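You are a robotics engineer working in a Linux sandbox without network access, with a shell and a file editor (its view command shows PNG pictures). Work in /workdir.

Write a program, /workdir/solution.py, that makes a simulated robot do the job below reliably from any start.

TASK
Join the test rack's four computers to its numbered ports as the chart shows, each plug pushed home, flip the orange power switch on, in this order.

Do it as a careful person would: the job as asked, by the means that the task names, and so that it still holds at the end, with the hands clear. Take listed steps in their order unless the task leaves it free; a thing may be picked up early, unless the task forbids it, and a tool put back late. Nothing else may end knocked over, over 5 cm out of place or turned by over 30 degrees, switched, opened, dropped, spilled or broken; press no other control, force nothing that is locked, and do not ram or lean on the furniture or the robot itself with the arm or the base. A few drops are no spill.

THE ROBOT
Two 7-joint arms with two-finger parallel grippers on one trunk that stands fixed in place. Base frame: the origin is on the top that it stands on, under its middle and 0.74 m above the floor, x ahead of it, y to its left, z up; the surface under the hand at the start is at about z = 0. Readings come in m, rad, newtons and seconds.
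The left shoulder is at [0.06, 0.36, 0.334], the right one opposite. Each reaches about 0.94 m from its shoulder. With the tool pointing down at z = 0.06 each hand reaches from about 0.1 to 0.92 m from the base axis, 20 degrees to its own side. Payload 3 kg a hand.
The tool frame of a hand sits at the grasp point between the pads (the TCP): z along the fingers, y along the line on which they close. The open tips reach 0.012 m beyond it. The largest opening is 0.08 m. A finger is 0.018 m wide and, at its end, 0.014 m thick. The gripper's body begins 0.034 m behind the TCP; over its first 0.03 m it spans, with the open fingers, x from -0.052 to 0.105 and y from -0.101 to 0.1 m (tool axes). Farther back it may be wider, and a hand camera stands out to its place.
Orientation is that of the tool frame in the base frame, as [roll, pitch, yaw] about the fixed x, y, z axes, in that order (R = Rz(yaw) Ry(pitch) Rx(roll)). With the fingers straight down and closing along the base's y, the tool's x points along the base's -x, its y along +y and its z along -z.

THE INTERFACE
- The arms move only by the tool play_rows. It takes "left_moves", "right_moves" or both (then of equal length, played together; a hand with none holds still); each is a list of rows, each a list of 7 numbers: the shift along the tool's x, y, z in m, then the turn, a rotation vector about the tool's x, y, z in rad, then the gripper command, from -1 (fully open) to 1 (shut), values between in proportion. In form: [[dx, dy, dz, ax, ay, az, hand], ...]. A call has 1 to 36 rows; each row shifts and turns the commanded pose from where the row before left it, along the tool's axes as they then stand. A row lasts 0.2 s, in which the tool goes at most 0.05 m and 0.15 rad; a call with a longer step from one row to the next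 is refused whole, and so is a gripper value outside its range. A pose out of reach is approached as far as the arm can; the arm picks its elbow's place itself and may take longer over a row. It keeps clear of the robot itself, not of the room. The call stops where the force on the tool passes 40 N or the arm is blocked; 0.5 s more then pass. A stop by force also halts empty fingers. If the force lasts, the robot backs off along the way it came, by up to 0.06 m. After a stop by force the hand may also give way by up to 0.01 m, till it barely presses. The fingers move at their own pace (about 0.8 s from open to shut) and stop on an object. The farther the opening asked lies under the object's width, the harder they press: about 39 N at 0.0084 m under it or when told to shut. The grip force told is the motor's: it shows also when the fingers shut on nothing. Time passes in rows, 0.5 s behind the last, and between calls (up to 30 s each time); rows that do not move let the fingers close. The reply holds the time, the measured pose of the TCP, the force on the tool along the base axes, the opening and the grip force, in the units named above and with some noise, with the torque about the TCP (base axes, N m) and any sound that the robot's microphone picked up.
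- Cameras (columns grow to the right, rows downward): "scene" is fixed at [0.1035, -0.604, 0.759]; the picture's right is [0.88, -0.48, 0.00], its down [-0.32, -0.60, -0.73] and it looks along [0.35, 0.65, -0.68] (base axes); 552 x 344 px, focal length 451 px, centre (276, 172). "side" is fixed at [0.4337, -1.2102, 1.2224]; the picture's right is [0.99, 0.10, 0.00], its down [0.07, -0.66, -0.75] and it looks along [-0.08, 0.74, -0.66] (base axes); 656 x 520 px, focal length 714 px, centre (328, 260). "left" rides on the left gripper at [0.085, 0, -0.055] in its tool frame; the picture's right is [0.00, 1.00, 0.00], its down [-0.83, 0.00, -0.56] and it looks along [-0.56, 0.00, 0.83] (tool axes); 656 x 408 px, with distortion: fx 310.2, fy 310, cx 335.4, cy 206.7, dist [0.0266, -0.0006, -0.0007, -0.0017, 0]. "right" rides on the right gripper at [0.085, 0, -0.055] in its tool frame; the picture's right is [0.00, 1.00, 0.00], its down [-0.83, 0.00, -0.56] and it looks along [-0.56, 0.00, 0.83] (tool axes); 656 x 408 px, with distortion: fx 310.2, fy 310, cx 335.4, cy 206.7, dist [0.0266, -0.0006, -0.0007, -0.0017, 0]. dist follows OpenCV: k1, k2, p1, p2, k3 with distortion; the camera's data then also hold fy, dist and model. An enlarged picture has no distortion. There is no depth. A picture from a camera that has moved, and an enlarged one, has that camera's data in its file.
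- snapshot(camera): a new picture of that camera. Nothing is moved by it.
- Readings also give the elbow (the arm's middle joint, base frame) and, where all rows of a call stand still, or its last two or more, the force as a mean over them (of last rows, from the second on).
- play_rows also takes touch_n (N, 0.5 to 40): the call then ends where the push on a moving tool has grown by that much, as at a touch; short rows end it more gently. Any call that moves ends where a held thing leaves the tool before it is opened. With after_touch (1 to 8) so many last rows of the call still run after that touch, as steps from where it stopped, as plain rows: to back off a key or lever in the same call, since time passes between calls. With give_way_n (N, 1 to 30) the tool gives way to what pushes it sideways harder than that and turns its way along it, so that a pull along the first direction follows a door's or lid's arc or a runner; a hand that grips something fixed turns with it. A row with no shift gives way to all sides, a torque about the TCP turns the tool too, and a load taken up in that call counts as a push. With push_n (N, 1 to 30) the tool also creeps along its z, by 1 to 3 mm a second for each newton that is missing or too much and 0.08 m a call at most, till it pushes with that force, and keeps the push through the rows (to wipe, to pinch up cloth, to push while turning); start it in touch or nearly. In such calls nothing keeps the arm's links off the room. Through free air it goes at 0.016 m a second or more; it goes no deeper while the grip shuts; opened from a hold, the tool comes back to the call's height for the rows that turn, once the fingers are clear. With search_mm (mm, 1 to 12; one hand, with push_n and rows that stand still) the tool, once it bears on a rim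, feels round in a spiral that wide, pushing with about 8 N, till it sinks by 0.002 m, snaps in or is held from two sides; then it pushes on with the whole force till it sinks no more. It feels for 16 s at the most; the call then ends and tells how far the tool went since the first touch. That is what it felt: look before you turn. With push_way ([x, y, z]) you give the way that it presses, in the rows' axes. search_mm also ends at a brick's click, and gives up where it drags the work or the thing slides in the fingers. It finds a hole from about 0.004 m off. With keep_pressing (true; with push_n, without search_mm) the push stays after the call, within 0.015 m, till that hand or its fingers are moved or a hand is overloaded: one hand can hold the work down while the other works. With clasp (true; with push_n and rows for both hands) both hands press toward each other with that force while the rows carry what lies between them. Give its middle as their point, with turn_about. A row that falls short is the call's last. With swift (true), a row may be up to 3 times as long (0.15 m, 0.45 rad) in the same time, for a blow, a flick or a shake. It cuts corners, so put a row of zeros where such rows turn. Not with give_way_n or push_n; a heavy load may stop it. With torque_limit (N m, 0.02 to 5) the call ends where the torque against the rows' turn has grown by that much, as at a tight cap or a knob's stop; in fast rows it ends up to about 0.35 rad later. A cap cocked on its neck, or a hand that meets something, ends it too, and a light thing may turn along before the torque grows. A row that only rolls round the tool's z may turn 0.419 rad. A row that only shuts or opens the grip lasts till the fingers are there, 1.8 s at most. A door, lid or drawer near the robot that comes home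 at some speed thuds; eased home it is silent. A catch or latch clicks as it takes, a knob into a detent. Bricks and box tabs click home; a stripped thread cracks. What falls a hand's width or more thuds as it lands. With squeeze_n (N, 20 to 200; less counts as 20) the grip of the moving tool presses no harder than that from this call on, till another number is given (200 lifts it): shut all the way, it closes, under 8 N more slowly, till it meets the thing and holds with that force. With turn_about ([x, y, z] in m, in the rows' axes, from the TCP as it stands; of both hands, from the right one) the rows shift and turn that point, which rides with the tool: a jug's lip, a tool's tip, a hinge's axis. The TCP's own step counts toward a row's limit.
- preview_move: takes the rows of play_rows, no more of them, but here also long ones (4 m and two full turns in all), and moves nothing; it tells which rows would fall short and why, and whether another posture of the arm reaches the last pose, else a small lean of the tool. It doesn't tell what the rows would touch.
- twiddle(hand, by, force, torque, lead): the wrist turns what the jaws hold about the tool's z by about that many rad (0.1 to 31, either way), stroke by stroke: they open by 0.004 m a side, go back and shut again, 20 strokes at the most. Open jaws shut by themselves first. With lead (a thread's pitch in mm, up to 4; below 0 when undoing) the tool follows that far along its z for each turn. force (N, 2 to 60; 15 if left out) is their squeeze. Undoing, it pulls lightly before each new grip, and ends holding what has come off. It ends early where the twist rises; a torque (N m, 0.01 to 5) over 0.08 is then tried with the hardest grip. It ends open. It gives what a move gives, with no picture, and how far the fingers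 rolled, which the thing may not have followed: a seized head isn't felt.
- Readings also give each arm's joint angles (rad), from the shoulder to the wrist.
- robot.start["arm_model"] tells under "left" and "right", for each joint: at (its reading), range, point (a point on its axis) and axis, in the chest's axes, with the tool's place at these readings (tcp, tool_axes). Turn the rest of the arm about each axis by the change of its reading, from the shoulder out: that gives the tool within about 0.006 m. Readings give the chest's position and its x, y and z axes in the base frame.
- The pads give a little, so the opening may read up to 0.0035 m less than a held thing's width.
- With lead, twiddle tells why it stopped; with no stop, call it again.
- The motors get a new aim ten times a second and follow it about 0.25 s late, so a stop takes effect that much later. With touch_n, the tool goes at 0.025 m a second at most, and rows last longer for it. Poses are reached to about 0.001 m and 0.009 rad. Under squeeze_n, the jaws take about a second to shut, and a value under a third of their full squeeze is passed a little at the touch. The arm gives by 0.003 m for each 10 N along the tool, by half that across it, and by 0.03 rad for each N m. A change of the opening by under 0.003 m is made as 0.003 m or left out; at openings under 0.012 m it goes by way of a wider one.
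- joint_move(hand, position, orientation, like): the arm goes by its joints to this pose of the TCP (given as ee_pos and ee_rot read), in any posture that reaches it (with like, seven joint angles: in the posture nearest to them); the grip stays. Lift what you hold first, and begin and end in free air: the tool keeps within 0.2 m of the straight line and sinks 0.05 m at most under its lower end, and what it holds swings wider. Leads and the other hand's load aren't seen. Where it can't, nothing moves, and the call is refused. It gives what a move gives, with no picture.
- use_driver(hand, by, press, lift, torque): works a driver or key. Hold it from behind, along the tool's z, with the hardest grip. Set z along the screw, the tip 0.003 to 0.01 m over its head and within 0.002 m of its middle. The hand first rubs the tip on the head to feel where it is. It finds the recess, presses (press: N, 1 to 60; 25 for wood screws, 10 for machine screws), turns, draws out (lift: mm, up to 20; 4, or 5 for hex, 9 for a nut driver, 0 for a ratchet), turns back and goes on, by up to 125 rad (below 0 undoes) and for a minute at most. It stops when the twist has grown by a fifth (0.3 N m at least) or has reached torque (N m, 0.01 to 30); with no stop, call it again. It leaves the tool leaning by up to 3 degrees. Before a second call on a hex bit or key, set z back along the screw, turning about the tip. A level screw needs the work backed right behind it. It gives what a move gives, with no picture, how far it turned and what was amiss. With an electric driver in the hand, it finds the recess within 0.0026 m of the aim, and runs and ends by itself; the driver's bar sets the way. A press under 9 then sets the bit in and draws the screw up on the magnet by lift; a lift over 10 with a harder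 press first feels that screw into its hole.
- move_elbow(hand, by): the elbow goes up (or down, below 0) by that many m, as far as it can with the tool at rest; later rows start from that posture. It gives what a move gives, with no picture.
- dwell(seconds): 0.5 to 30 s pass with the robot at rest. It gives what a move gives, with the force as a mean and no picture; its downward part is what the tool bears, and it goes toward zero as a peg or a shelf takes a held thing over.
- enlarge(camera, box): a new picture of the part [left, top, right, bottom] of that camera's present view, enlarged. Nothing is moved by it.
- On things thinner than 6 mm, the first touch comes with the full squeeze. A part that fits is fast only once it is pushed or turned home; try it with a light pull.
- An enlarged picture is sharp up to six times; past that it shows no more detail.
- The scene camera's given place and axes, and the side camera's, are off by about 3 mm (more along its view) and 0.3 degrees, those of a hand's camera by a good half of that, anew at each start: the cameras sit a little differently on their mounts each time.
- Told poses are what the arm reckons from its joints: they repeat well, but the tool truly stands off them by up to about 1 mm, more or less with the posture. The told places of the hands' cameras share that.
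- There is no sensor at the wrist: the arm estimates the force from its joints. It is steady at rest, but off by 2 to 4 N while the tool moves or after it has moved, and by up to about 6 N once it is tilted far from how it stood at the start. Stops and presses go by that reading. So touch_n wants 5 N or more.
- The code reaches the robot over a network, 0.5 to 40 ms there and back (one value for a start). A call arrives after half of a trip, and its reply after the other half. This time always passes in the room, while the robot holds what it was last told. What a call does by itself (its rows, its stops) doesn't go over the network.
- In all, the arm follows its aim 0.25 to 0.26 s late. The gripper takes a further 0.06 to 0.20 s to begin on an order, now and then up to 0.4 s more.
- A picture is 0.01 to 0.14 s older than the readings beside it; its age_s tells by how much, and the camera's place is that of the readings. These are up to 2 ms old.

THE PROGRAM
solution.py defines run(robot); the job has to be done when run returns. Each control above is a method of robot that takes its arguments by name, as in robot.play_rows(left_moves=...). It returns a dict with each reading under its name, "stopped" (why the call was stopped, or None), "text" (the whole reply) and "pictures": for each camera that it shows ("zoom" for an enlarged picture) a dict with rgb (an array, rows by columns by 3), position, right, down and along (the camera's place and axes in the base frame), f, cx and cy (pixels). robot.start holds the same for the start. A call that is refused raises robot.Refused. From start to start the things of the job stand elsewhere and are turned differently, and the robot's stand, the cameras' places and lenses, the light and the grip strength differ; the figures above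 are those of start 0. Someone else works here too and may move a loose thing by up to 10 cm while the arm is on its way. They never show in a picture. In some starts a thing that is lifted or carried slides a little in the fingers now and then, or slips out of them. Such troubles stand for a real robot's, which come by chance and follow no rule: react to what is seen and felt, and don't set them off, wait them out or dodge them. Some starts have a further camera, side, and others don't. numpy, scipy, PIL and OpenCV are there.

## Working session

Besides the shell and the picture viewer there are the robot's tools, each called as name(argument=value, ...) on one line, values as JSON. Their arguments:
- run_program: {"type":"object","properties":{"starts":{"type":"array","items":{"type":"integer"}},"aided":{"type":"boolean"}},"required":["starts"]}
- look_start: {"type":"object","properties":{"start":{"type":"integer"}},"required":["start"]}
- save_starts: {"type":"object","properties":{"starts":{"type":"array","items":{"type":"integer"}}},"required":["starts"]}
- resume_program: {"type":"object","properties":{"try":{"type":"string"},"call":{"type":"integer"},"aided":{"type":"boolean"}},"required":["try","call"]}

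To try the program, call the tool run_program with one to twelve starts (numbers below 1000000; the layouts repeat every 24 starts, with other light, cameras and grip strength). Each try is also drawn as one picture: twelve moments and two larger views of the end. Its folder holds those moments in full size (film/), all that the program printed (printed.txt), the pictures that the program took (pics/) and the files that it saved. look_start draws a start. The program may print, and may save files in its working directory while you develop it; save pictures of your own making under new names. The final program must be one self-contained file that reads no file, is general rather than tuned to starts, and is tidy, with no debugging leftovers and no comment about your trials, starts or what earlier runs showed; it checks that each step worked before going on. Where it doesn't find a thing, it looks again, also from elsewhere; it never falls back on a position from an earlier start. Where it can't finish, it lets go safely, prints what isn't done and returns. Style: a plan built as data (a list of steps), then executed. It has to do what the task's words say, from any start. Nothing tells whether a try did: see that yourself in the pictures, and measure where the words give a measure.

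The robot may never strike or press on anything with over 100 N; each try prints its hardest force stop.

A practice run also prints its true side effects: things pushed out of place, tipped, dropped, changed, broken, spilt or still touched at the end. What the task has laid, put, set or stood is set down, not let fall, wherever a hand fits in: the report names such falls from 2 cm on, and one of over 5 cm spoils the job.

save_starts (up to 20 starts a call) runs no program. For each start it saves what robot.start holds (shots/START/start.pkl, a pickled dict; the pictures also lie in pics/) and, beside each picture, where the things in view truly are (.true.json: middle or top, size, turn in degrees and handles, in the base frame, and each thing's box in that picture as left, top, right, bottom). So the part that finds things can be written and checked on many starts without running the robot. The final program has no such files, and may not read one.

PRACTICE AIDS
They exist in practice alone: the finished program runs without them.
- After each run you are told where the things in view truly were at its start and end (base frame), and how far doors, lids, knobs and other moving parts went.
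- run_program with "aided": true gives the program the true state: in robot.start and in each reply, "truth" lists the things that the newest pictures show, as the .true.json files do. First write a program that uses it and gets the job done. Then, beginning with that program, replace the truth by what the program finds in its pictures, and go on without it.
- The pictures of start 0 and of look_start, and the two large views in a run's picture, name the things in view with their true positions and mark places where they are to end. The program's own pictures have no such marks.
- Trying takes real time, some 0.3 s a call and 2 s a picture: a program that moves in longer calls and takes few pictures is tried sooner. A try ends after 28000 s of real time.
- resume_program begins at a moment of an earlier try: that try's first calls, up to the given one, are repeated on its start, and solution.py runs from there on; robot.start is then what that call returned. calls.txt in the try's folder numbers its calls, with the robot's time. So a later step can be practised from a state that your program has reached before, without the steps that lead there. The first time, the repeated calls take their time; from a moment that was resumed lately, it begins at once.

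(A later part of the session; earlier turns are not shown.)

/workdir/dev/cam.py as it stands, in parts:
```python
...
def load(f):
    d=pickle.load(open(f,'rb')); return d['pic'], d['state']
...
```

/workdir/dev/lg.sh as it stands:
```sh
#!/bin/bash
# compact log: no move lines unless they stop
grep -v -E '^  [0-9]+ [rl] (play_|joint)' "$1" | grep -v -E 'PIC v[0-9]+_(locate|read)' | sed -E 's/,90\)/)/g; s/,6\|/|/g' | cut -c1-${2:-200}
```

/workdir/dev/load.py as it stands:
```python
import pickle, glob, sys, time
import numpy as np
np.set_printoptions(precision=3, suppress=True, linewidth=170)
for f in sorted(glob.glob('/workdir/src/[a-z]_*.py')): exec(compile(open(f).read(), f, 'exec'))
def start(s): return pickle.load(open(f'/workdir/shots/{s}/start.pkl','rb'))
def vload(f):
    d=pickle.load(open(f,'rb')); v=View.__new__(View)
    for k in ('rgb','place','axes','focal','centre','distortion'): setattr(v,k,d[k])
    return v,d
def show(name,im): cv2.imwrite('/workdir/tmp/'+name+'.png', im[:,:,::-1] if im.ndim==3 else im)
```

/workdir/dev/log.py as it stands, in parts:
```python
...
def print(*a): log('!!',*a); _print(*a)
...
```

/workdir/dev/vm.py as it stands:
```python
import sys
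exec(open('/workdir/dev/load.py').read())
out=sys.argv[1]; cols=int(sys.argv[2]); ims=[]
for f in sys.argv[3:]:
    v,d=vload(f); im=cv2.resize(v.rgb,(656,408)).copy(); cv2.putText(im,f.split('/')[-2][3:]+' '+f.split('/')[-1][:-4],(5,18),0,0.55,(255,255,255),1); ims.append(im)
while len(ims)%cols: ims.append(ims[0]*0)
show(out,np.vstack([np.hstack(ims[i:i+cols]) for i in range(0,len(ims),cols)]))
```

View /workdir/tmp/m.png

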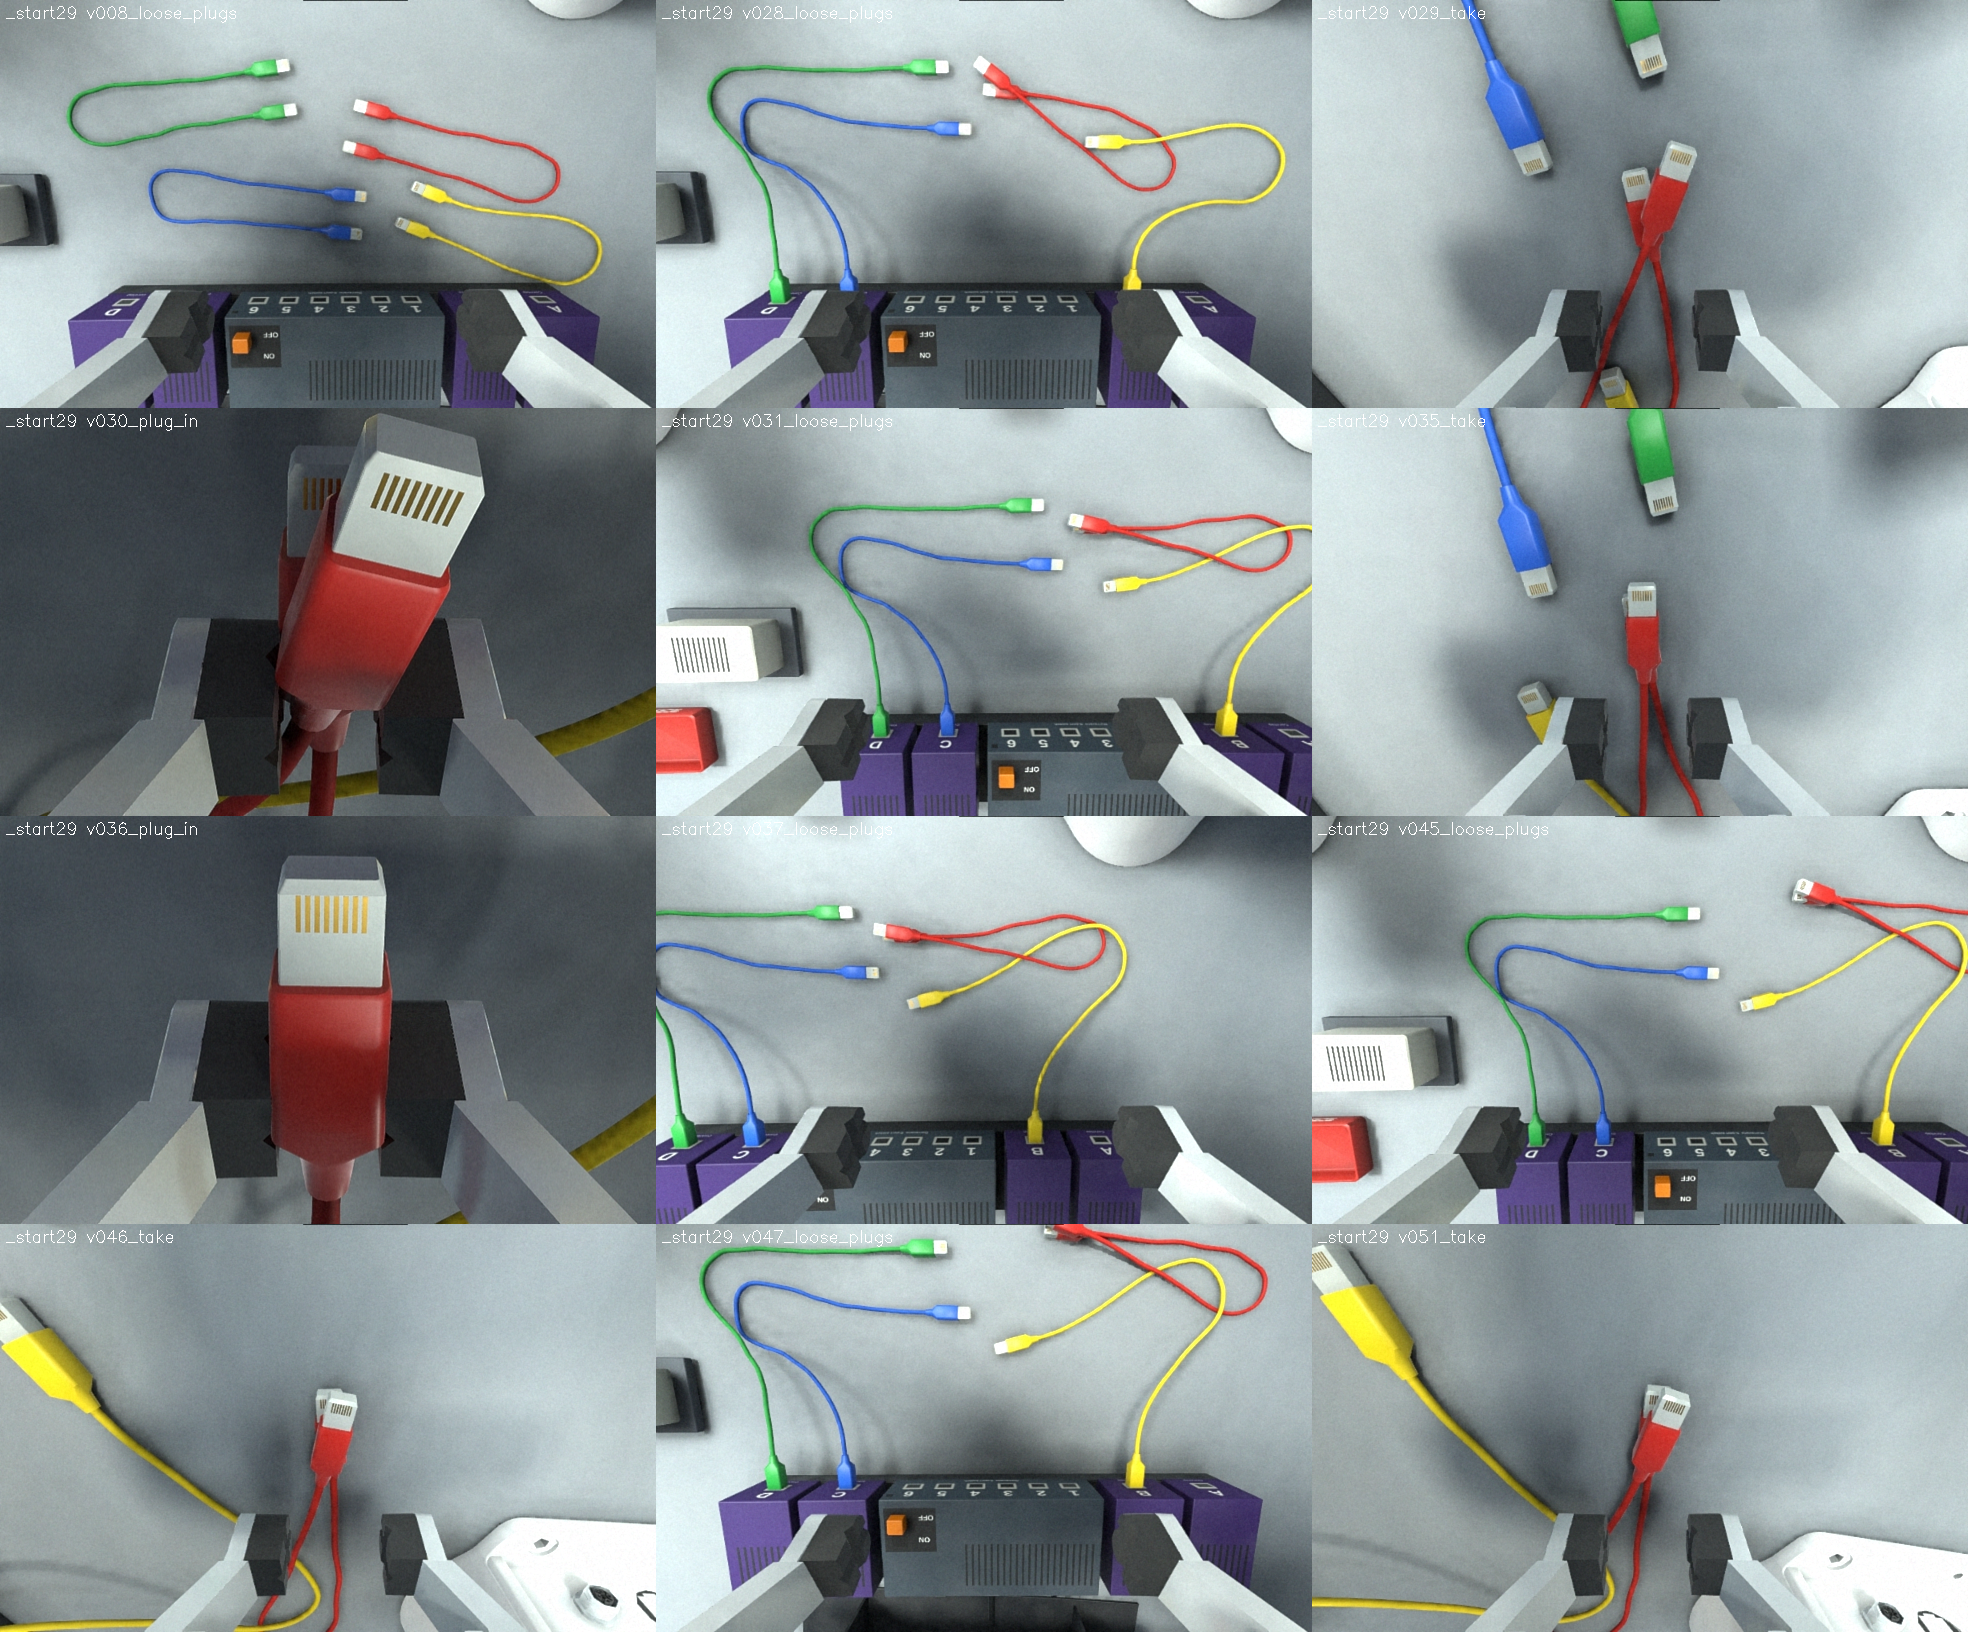

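```bash
cd /workdir && dev/lg.sh runs/021_start29/log.txt 230 | grep -E "loose_plugs \[|take|draw_back|carry" | grep -v PIC | head -28; python dev/vm.py m 3 $(ls runs/021_start29/v*loose_plugs.pkl | head -9)
```

```text
< loose_plugs [b(353,122|83|0.98) y(350,209|-112|0.94) b(310,127|83|0.98) y(309,225|-112|0.94) r(262,148|-105|0.97) g(220,53|98|0.95) r(219,160|-107|0.96) g(177,47|98|0.93)]
> take b(310,127|83|0.98) right [. .] G(sk0.0 t0.05 r-0.12 a-3 o25)
< carry True
< loose_plugs [b(353,122|74|0.99) y(349,208|-111|0.95) y(308,224|-112|0.94) r(261,148|-107|0.96) b(236,118|89|0.97) g(220,53|98|0.95) r(219,160|-107|0.96) g(176,46|98|0.93)]
> draw_back S(1.1 [370. 117.  21.]->[315. 128.  18.] top0) .
< loose_plugs [y(349,208|-111|0.94) y(308,224|-111|0.94) b(296,127|94|0.97) r(261,148|-106|0.97) b(236,118|90|0.96) g(220,52|99|0.96) r(219,160|-106|0.96) g(176,46|99|0.93)]
> take y(308,224|-111|0.94) right [. .] G(sk-0.2 t0.05 r0.00 a1 o29)
< carry True
< loose_plugs [y(349,208|-112|0.95) b(296,127|95|0.96) r(261,147|-111|0.97) y(257,248|-123|0.94) b(236,118|90|0.97) g(220,52|99|0.96) r(219,161|-101|0.96) g(176,46|99|0.94)]
< carry False
> take b(296,127|95|0.96) right [. .] G(sk0.0 t0.05 r0.00 a-3 o25)
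< carry True
< loose_plugs [y(349,209|-111|0.95) b(282,100|97|0.98) r(261,147|-111|0.96) y(257,249|-124|0.94) b(238,110|99|0.98) g(220,53|98|0.95) r(219,162|-101|0.96) g(176,47|99|0.93)]
> take r(261,147|-111|0.96) right [. .] G(sk0.0 t0.05 r0.00 a-3 o25)
< carry True
< loose_plugs [y(349,208|-112|0.95) b(283,99|96|0.98) y(256,245|-128|0.95) b(238,109|99|0.97) g(220,52|99|0.95) r(199,144|103|0.78) r(186,119|-121|0.94) g(176,46|98|0.94)]
> draw_back S(1.4 [368. 206.  21.]->[307. 218.  18.] top0) .
< loose_plugs [y(290,230|-132|0.94) b(282,100|97|0.97) y(256,245|-127|0.96) b(238,109|99|0.97) g(220,52|99|0.95) r(201,130|-96|0.91) r(186,120|-121|0.94) g(176,46|99|0.93)]
< loose_plugs [y(290,230|-131|0.94) b(282,99|97|0.97) y(256,245|-127|0.95) b(238,109|99|0.97) g(220,52|98|0.95) r(201,131|-96|0.91) r(186,120|-121|0.94) g(176,46|98|0.94)]
> take y(290,230|-131|0.94) right [. .] G(sk0.0 t0.05 r0.00 a-3 o21 REV)
< loose_plugs [b(282,100|97|0.97) y(253,242|-90|0.96) b(238,109|100|0.98) g(220,53|99|0.95) r(200,131|-97|0.90) r(184,118|-124|0.87) g(176,47|99|0.93)]
> take b(282,100|97|0.97) right [. .] G(sk0.0 t0.05 r0.00 a-3 o25)
< loose_plugs [y(253,243|-90|0.96) b(247,69|82|0.98) g(219,43|82|0.96) r(200,131|-97|0.90) r(182,117|-125|0.82) g(176,47|87|0.94)]
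> take g(219,43|82|0.96) right [. .] G(sk0.0 t0.05 r0.00 a-7 o25)
< loose_plugs [y(253,242|-91|0.96) b(238,70|88|0.98) r(201,132|-97|0.86) r(185,120|-127|0.95) g(177,48|91|0.93)]
> take r(201,132|-97|0.86) right [. .] G(sk-0.2 t0.25 r0.00 a-7 o29 REV)
< loose_plugs [y(261,163|-84|0.94) b(238,71|88|0.97) r(197,125|-103|1.00) g(177,48|90|0.95)]
> take r(197,125|-103|1.00) right [. .] G(sk0.0 t0.25 r0.00 a-3 o25 REV)
```

View /workdir/tmp/m.png

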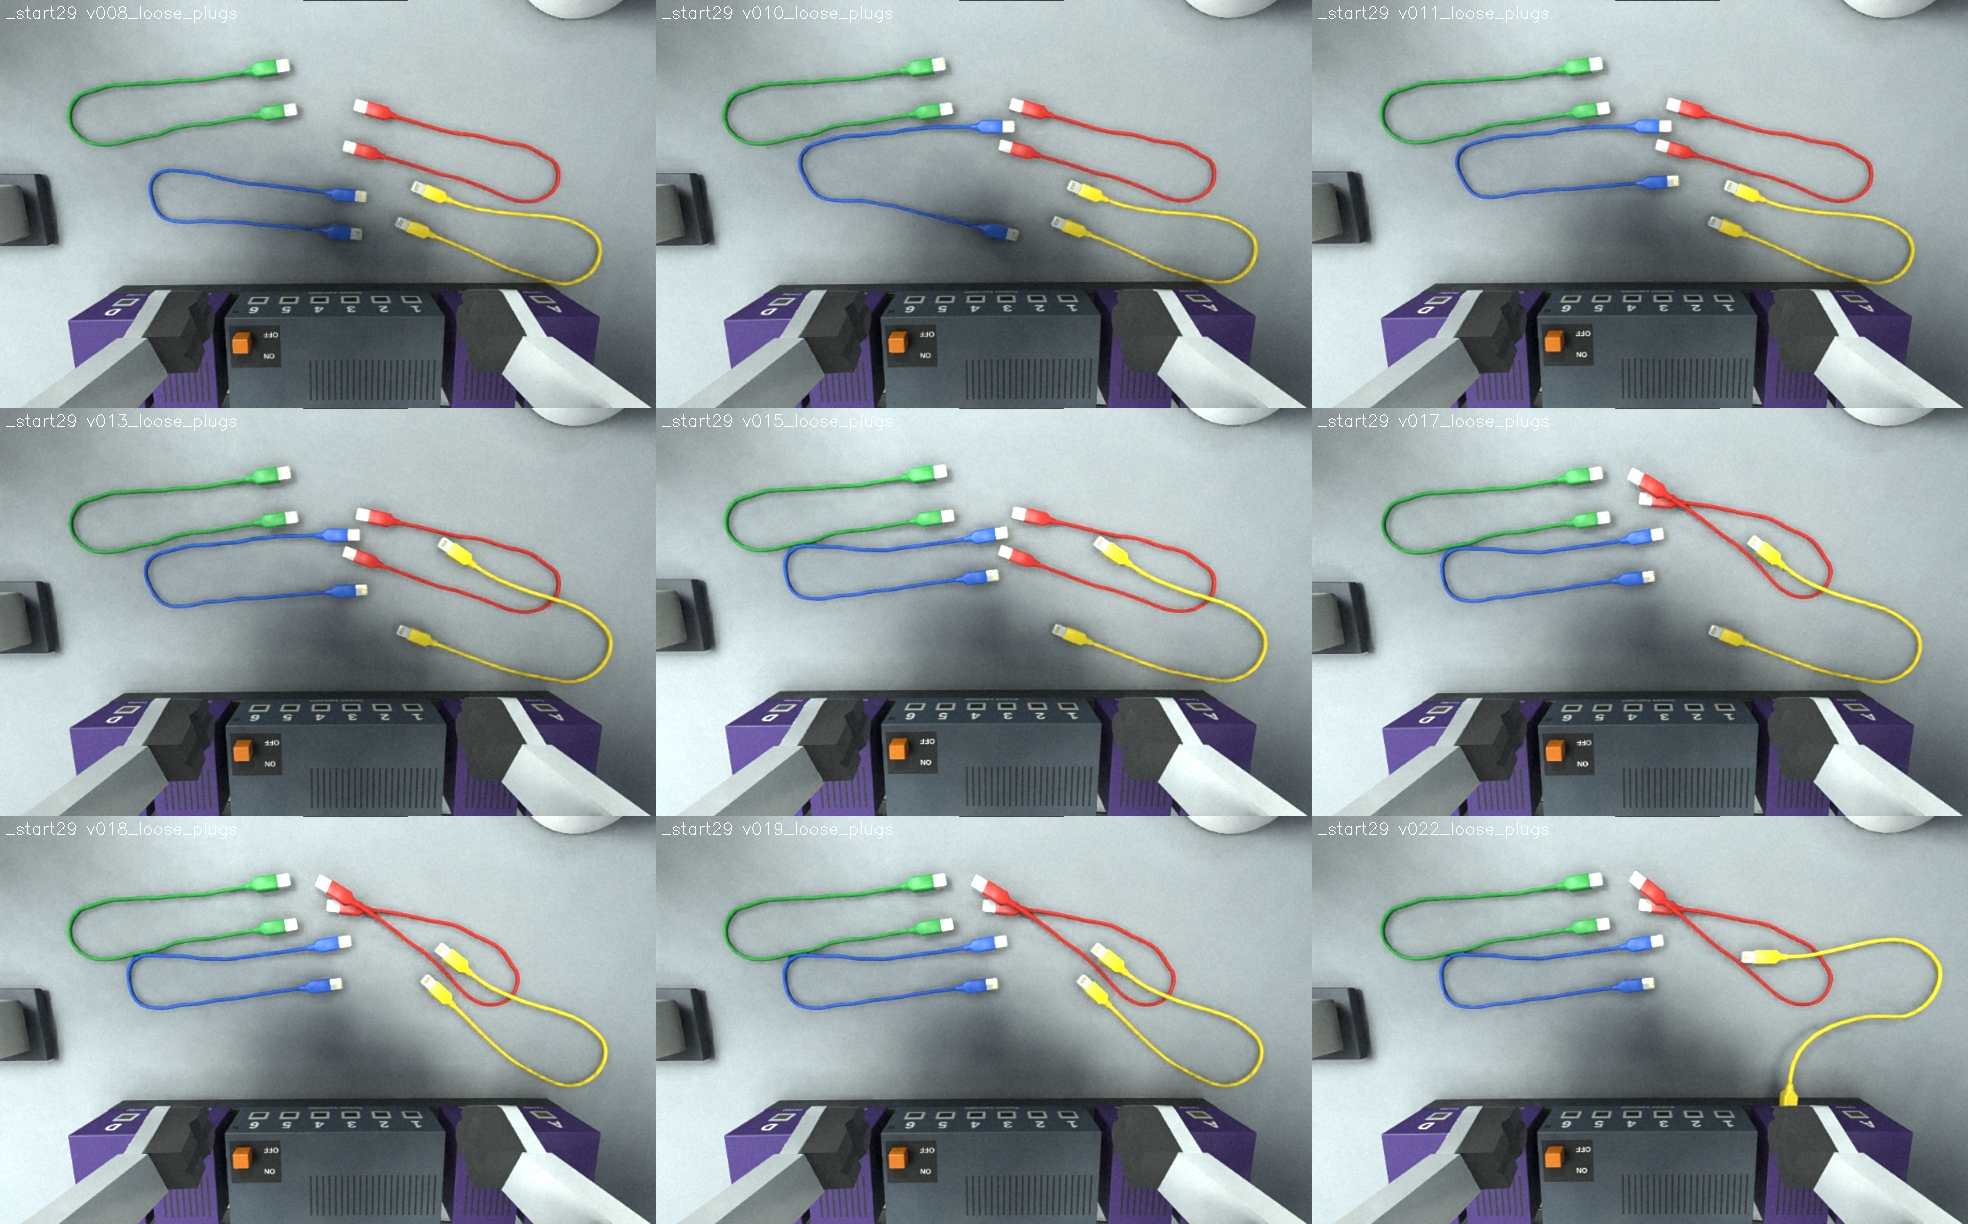

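```bash
cd /workdir && python dev/vm.py m 3 $(ls runs/021_start32/v*loose_plugs.pkl | sed -n '1p;3p;5p;7p;8p;9p;10p;11p;12p;13p;14p') runs/021_start32/v032*; awk '/PIC v031/,/PIC v035/' runs/021_start32/log.txt | sed -E 's/; the commanded pose.*the right tool went//; s/,90\)/)/g' | cut -c1-210
```

```text
  PIC v031_loose_plugs b(403,-31,48|0,89) b(234,100,6|86) g(404,-101,49|0,88) g(178,72,6|91) r(403,331,48|0,89) r(211,230,7|-115,87) y(404,261,48|0,89) y(233,250,6|-102)
< loose_plugs [b(232,99|87|0.97) y(230,251|-103|0.98) r(208,230|-115|0.96) g(177,72|91|0.92)]
> take y(230,251|-103|0.98) right [. .] G(sk-0.2 t0.05 r-0.12 a-7 o25 REV)
  335 r play_ 313.4 114.5 269.7 F 2 2 -0 w25.1  
  336 r joint 232.2 257.8 74.6 F 2 -0 1 w25.1 [1.1, 0.7, 0.2, 1.8, -0.0, 0.7, 0.1] 
  PIC v032_take b(403,-31,48|0,89) b(234,100,6|86) g(404,-101,49|0,88) g(178,72,6|91) r(403,331,48|0,89) r(211,230,7|-115,87) y(404,261,48|0,89) y(233,250,6|-102)
  338 r play_ 233.9 257.0 47.3 F 2 1 2 w25.1  
  339 r play_ 233.8 257.5 32.0 F 0 1 0 w25.1  
  340 r play_ 233.7 257.0 17.7 F 1 1 -0 w25.1  
  346 r play_ 233.7 257.5 18.6 F 1 2 3 w14.8  
  347 r play_ 233.0 257.3 74.0 F 1 1 0 w14.8  
!! plug the yellow lead into its port: the yellow plug is not held by its sides
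  348 r play_ 232.9 257.4 74.1 F 1 1 -0 w14.8  
  349 r joint 233.9 257.3 74.0 F 1 0 1 w14.8 [1.1, 0.7, 0.2, 1.8, -0.0, 0.7, 0.1] 
  350 r play_ 233.3 257.7 40.0 F -0 1 1 w14.8  
  352 r play_ 233.3 257.3 18.4 F 1 2 2 w14.8  
  353 r play_ 233.3 257.0 18.0 F 1 1 0 w22.8  
  355 r play_ 233.1 256.1 74.6 F 0 2 1 w22.8  
> plug_in yellow 2
  357 r joint 283.7 14.6 270.2 F 0 2 -0 w22.8 [1.4, -0.1, -0.5, 2.3, 0.3, 1.2, 0.8] 
  359 r play_ 283.3 14.7 270.0 F 0 2 0 w80.2  
  PIC v033_loose_plugs b(403,-31,48|0,89) b(234,100,6|86) g(404,-101,49|0,88) g(178,72,6|91) r(403,331,48|0) r(208,232,6|-124,88) y(404,261,48|0,89) y(232,247,6|-109)
< loose_plugs [b(232,100|86|0.97) y(229,249|-110|0.98) r(206,232|-122|0.93) g(177,72|91|0.96)]
> take y(229,249|-110|0.98) right [. .] G(sk-0.4 t0.45 r-0.12 a-3 o33 REV)
  362 r play_ 284.4 14.5 269.8 F 1 2 0 w33.1  
  364 r joint 232.7 253.4 73.5 F 0 1 1 w33.1 [1.3, 0.8, -0.1, 1.5, 0.3, 1.3, 0.2] 
  PIC v034_take b(403,-31,48|0,89) b(234,100,6|86) g(404,-101,49|0,88) g(178,72,6|91) r(403,331,48|0) r(208,232,6|-124,88) y(404,261,48|0,89) y(232,247,6|-109)
  365 r play_ 234.7 251.7 50.0 F 0 2 1 w33.1  
  366 r play_ 234.6 251.6 34.0 F 1 2 2 w33.1  
  368 r play_ 234.6 251.7 20.4 F -0 2 -1 w33.1  
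  369 r play_ 234.5 252.7 22.6 F 0 2 1 w0.0  STOP stopped in row 1 (right hand): the force on the tool passed its limit at 40 N (the readings are from after the
  370 r play_ 233.8 251.8 74.1 F 0 2 0 w0.0  
!! plug the yellow lead into its port: the yellow plug is not held by its sides
> plug_in yellow 2
  372 r joint 283.2 214.3 269.7 F 0 3 2 w0.0 [0.9, 0.4, 0.2, 1.7, 0.3, 1.3, 1.0] 
  374 r play_ 283.2 214.5 269.8 F 0 3 2 w80.2  
  PIC v035_loose_plugs b(403,-31,48|0,89) b(234,100,6|86) g(404,-101,49|0,88) g(178,72,6|91) r(403,331,48|0) r(178,254,6|-144) y(404,261,48|0,89) y(218,246,6|-120)
```

View /workdir/tmp/m.png

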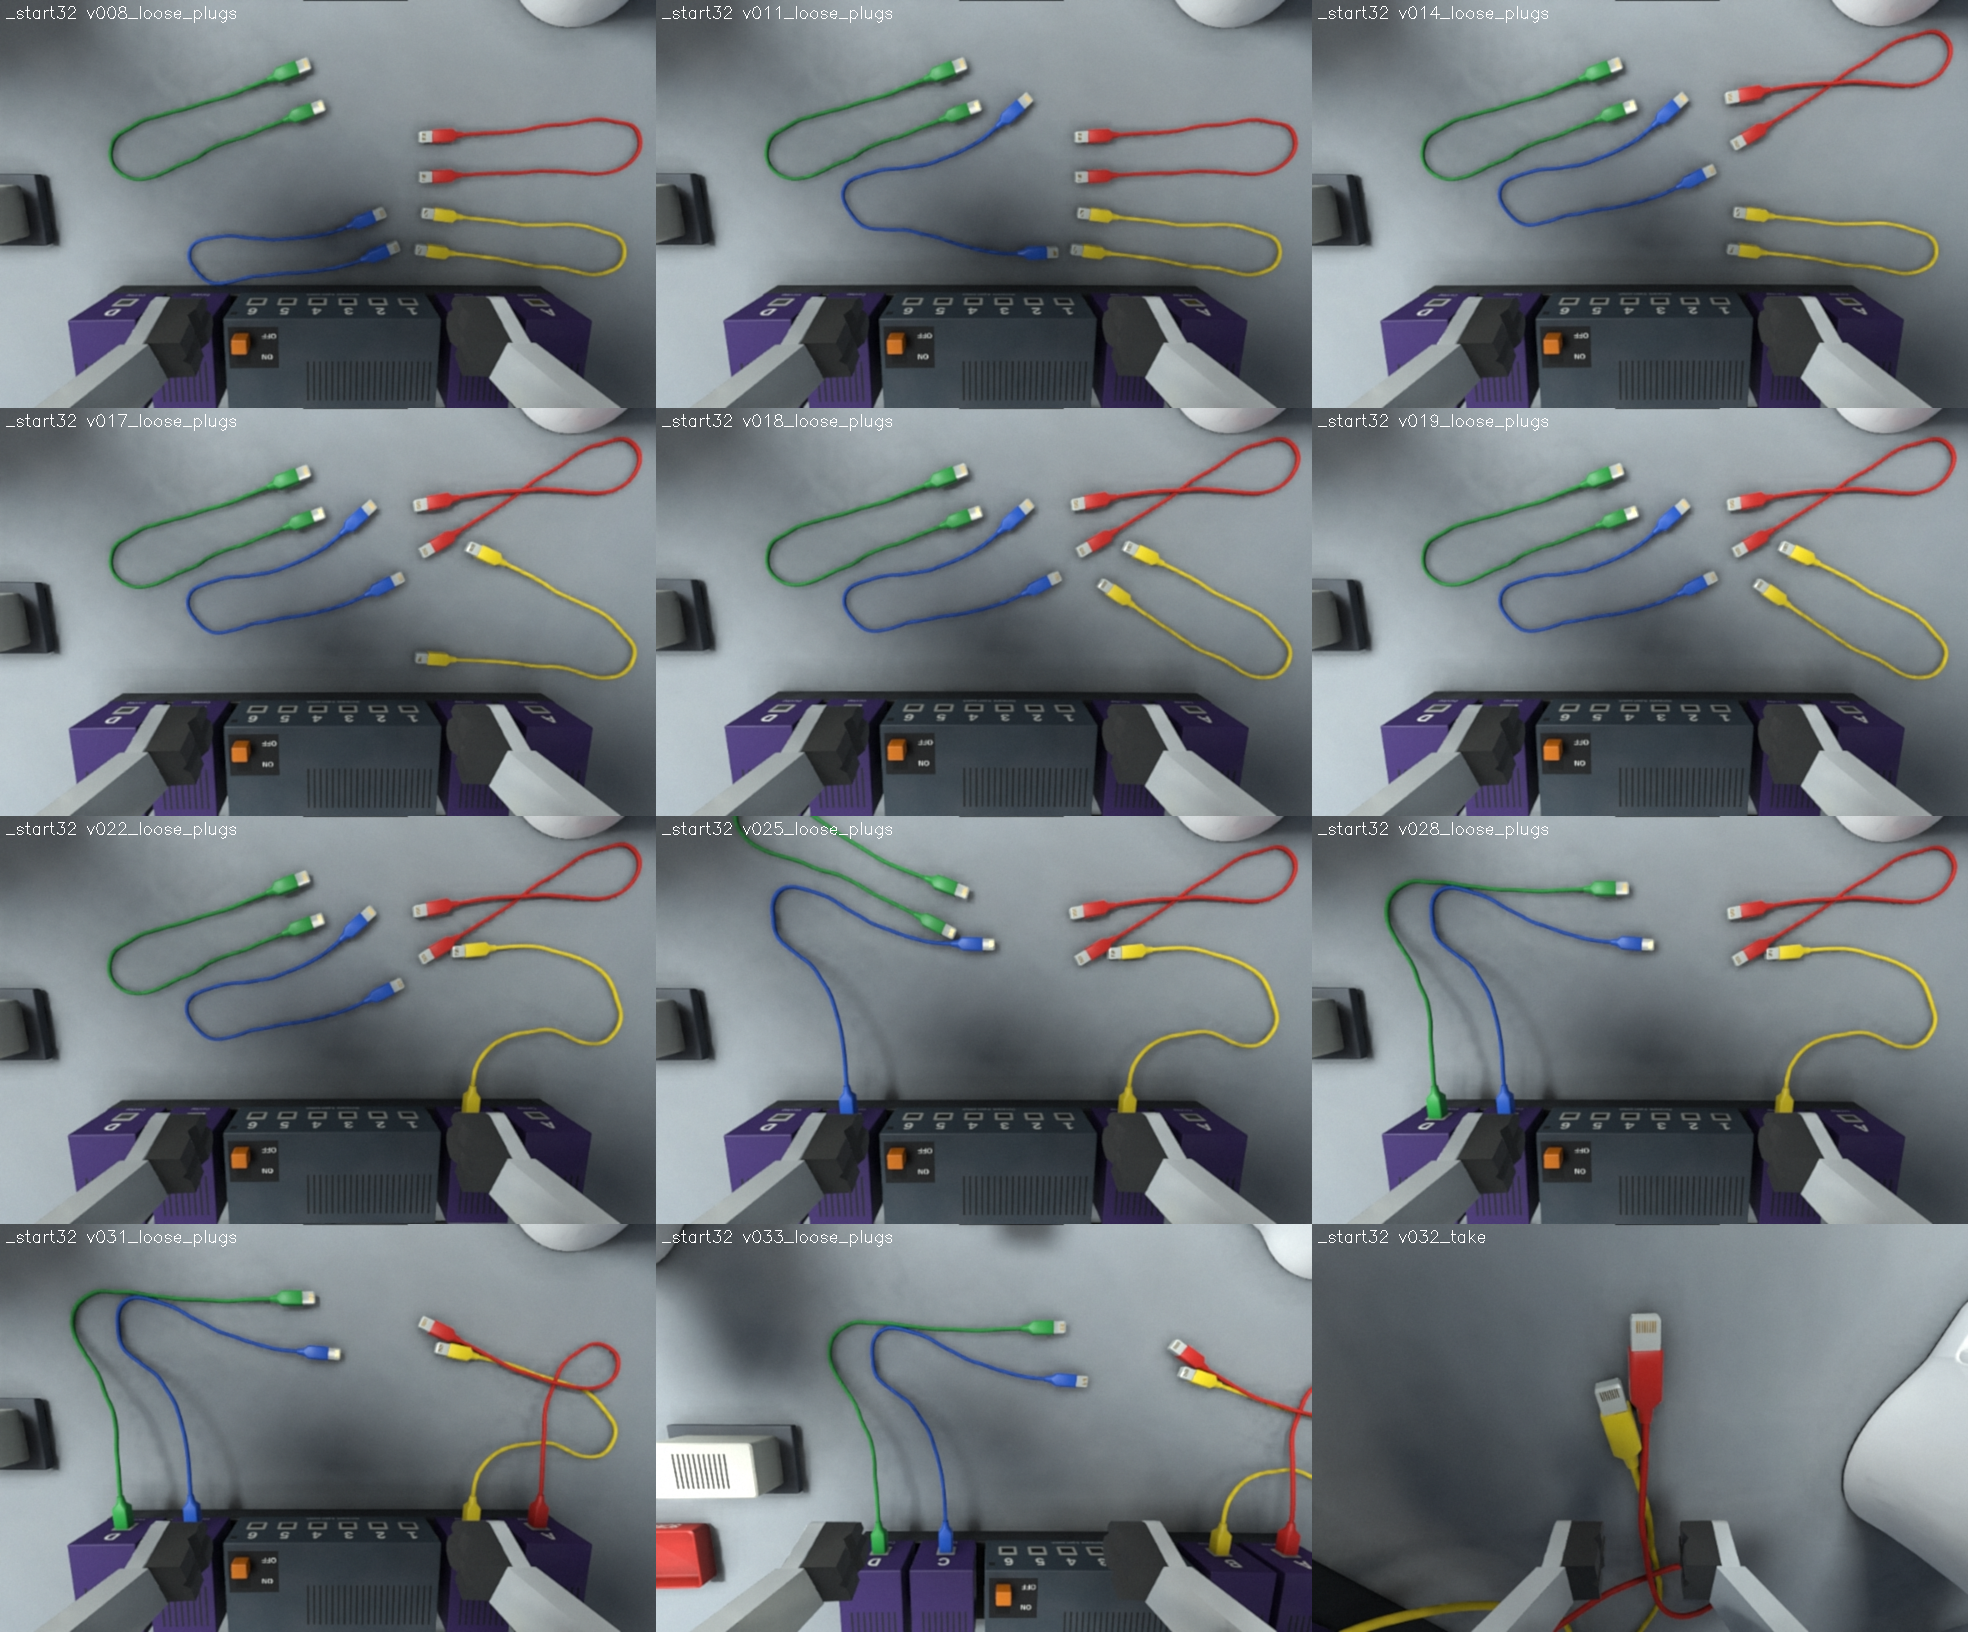

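```bash
cd /workdir && python dev/vm.py m 3 $(ls runs/021_start34/v*loose_plugs.pkl | sed -n '1p;3p;5p;7p;9p;10p;11p;12p;13p;14p;15p') runs/021_start34/v036*; awk '/PIC v03[0-9]_loose/{f=1} f' runs/021_start34/log.txt | dev/lg.sh /dev/stdin 210 | head -30
```

```text
  PIC v030_loose_plugs b(404,-81,48|0,89) b(262,-65|95) g(404,-151,48|0,89) g(248,-43,7|130) r(405,281,48|0) r(207,151|-83) y(404,211,48|0,89) y(241,145|-90)
< loose_plugs [b(262,-65|96|0.95) g(250,-61|-86|0.80) y(242,145|-90|0.91) r(208,150|-83|0.96)]
> shift y(242,145|-90|0.91) .
< carry False
< carry False
> draw_back S(0.0 [242. 108.  17.]->[242. 153.  17.] top0) .
  PIC v031_loose_plugs b(404,-81,48|0,89) b(262,-65|95) g(404,-151,48|0,89) g(248,-43,7|130) r(405,281,48|0) r(207,150|-84) y(404,211,48|0,89) y(238,178|-90)
< loose_plugs [b(261,-65|96|0.96) g(249,-61|-85|0.81) y(239,178|-90|0.94) r(208,150|-84|0.96)]
> take y(239,178|-90|0.94) right [. .] G(sk0.0 t0.05 r0.00 a-3 o21 REV)
  PIC v032_take b(404,-81,48|0,89) b(262,-65|95) g(404,-151,48|0,89) g(248,-43,7|130) r(405,281,48|0) r(207,150|-84) y(404,211,48|0,89) y(238,178|-90)
  PIC v033_plug_in b(404,-81,48|0,89) b(262,-65|95) g(404,-151,48|0,89) g(248,-43,7|130) r(405,281,48|0) r(208,147|-85) y(404,211,48|0,89) y(356,145,48|0)
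< held_plug [[0.3562 0.1442 0.0482] rot[ 0.     0.    -0.001]]
> insert yellow 2 [0.3562 0.1442 0.0482] rot[ 0.     0.    -0.001]
> plug_in blue 7
  PIC v034_loose_plugs b(404,-81,48|0,89) b(262,-65|95) g(404,-151,48|0,89) g(248,-43,7|130) r(405,281,48|0) r(208,145|-84) y(404,145,48|0,89) y(404,211,48|0,89)
< loose_plugs [b(262,-65|94|0.95) g(250,-64|-87|0.80) r(209,144|-85|0.95)]
> shift b(262,-65|94|0.95) .
< carry False
< carry False
> draw_back S(0.8 [ 235. -102.   17.]->[233. -57.  17.] top0) .
  PIC v035_loose_plugs b(404,-81,48|0,89) b(264,-59|97) g(404,-151,48|0,89) g(238,3,7|91) r(405,281,48|0) r(208,145|-84) y(404,145,48|0,89) y(404,211,48|0,89)
< loose_plugs [b(264,-59|97|0.95) g(239,2|90|0.82) r(209,144|-84|0.96)]
> take g(239,2|90|0.82) right [. .] G(sk0.0 t0.05 r0.00 a-3 o25)
  PIC v036_take b(404,-81,48|0,89) b(264,-59|97) g(404,-151,48|0,89) g(238,3,7|91) r(405,281,48|0) r(208,145|-84) y(404,145,48|0,89) y(404,211,48|0,89)
!! plug the blue lead into its port: the green plug is not held by its sides
> plug_in blue 7
  PIC v037_loose_plugs b(404,-81,48|0,89) b(264,-59|96) g(404,-151,48|0,89) g(238,3,8|94) r(405,281,48|0) r(208,145|-84) y(404,145,48|0,89) y(404,211,48|0,89)
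< loose_plugs [b(264,-60|96|0.97) g(237,2|95|0.82) r(209,144|-84|0.93)]
> take g(237,2|95|0.82) right [. .] G(sk0.0 t0.05 r0.00 a-3 o25)
  PIC v038_take b(404,-81,48|0,89) b(264,-59|96) g(404,-151,48|0,89) g(238,3,8|94) r(405,281,48|0) r(208,145|-84) y(404,145,48|0,89) y(404,211,48|0,89)
```

View /workdir/tmp/m.png

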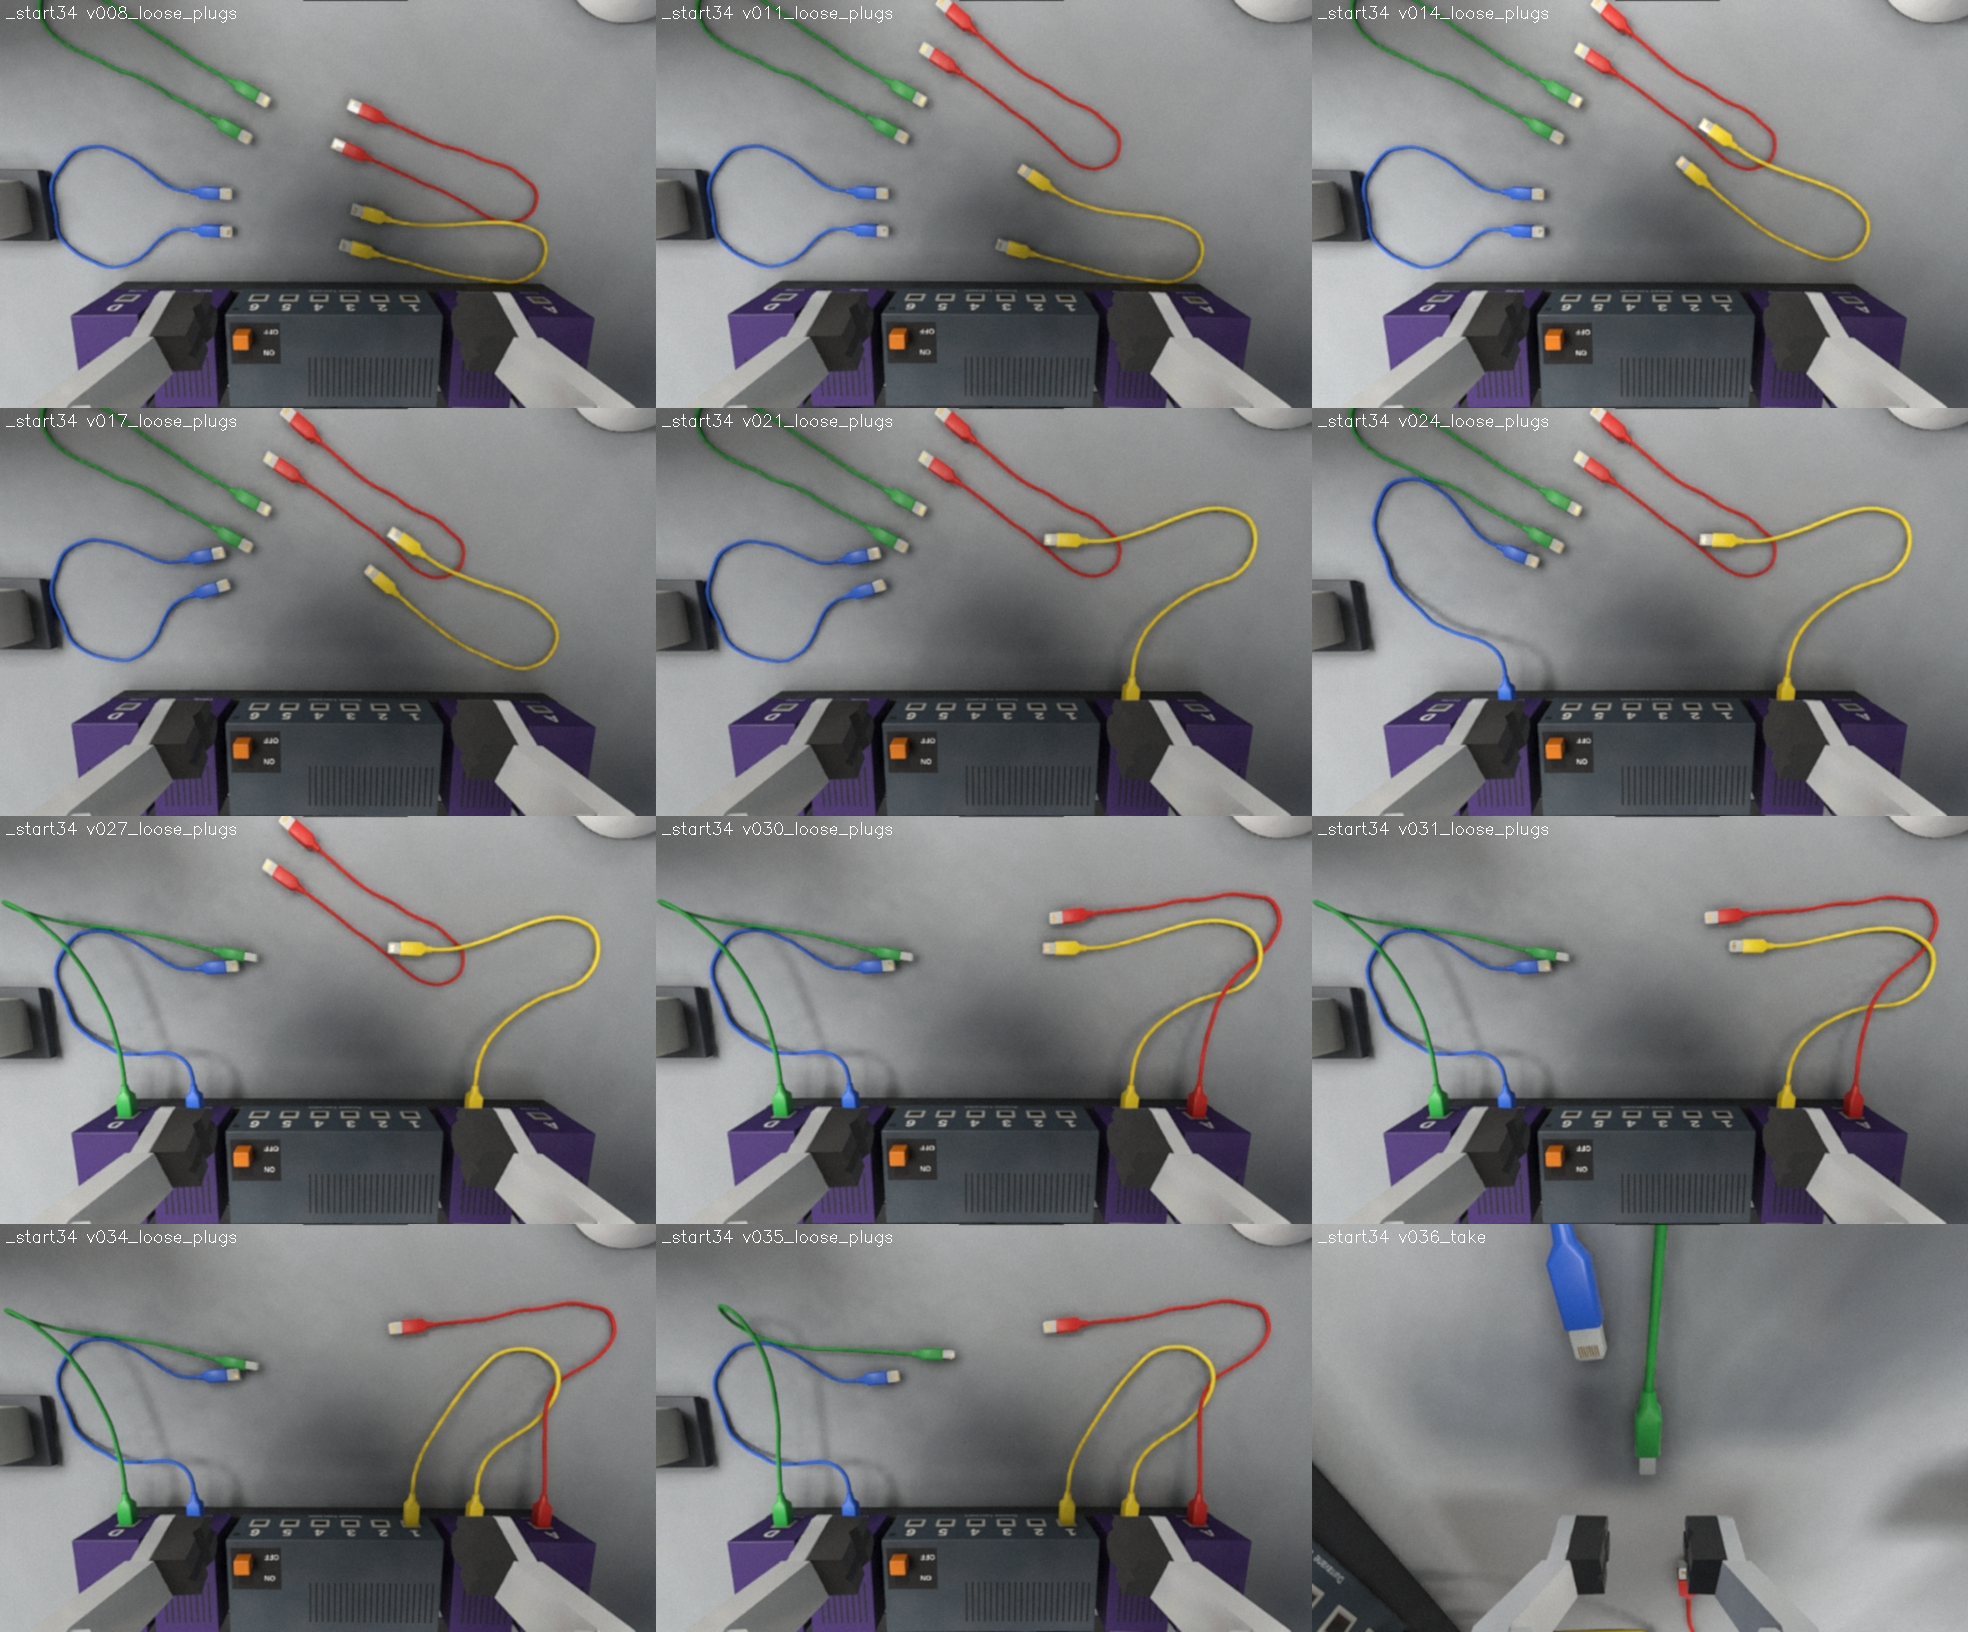

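```bash
cd /workdir && python - <<'E'
import pickle
d=pickle.load(open('runs/021_start34/v036_take.pkl','rb'))
for t in d['truth']:
    if 'green' in t['name']: print(t)
print(d['rack'],d['seated'])
E
grep -n "" runs/021_start34/calls.txt | awk -F: '{print}' | sed -n '240,262p' | cut -c1-120; grep -n -B3 "v035_loose" runs/021_start34/log.txt | cut -c1-100; ls shots | tr '\n' ' '
```

```text
{'name': 'green patch lead', 'centre': [0.254, -0.14, 0.025], 'corners': [[0.198, -0.193, 0.036], [0.204, -0.2, 0.021], [0.383, -0.151, 0.049], [0.238, -0.019, 0.007]], 'top_z': 0.049}
{'name': 'green plug', 'centre': [0.404, -0.151, 0.048], 'size': [0.014, 0.012, 0.047], 'yaw': -90.0, 'tilt': 89, 'foot_top_z': [0.042, 0.055]}
{'name': 'green plug', 'centre': [0.238, 0.003, 0.007], 'size': [0.014, 0.012, 0.047], 'yaw': 1.0, 'tilt': 90, 'foot_top_z': [0.0, 0.014]}
(array([0.41535149, 0.06406813, 0.        ]), np.float64(-0.0007791728233298394)) {1: 'yellow', 8: 'blue', 9: 'green', 0: 'red', 2: 'yellow'}
240:240 385.3 s snapshot
241:241 386.5 s play_rows
242:242 387.4 s play_rows
243:243 388.9 s play_rows
244:244 390.0 s play_rows
245:245 391.5 s play_rows
246:246 392.2 s play_rows
247:247 393.0 s joint_move
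248:248 394.1 s play_rows
249:249 396.2 s play_rows
250:250 397.1 s play_rows
251:251 398.9 s play_rows
252:252 401.2 s joint_move
253:253 402.5 s play_rows
254:254 402.5 s snapshot
255:255 404.6 s play_rows
256:256 406.9 s joint_move
257:257 406.9 s snapshot
258:258 408.2 s play_rows
259:259 409.1 s play_rows
260:260 410.6 s play_rows
261:261 411.7 s play_rows
262:262 413.2 s play_rows
304-  378 r play_ 233.6 -61.0 73.9 F 1 2 -1 w0.0  
305-  380 r joint 315.1 63.9 270.3 F 0 0 -1 w0.0 [0.2, 0.1, 0.7, 2.1, 0.3, 1.2, 0.8] 
306-  381 r play_ 315.1 63.8 270.1 F 0 1 -0 w79.8  
307:  PIC v035_loose_plugs b(404,-81,48|0,89) b(264,-59,6|97,90) g(404,-151,48|0,89) g(238,3,7|91,90
0 1 10 11 12 13 14 15 16 17 18 19 2 20 21 22 23 3 4 5 6 7 8 9 
```

save_starts(starts=[34,32,29])

```text
shots/34: start.pkl, pics/000_scene.true.json, pics/000_right.true.json, pics/000_left.true.json, pics/000_side.true.json
shots/32: start.pkl, pics/000_scene.true.json, pics/000_right.true.json, pics/000_left.true.json, pics/000_side.true.json
shots/29: start.pkl, pics/000_scene.true.json, pics/000_right.true.json, pics/000_left.true.json, pics/000_side.true.json
```

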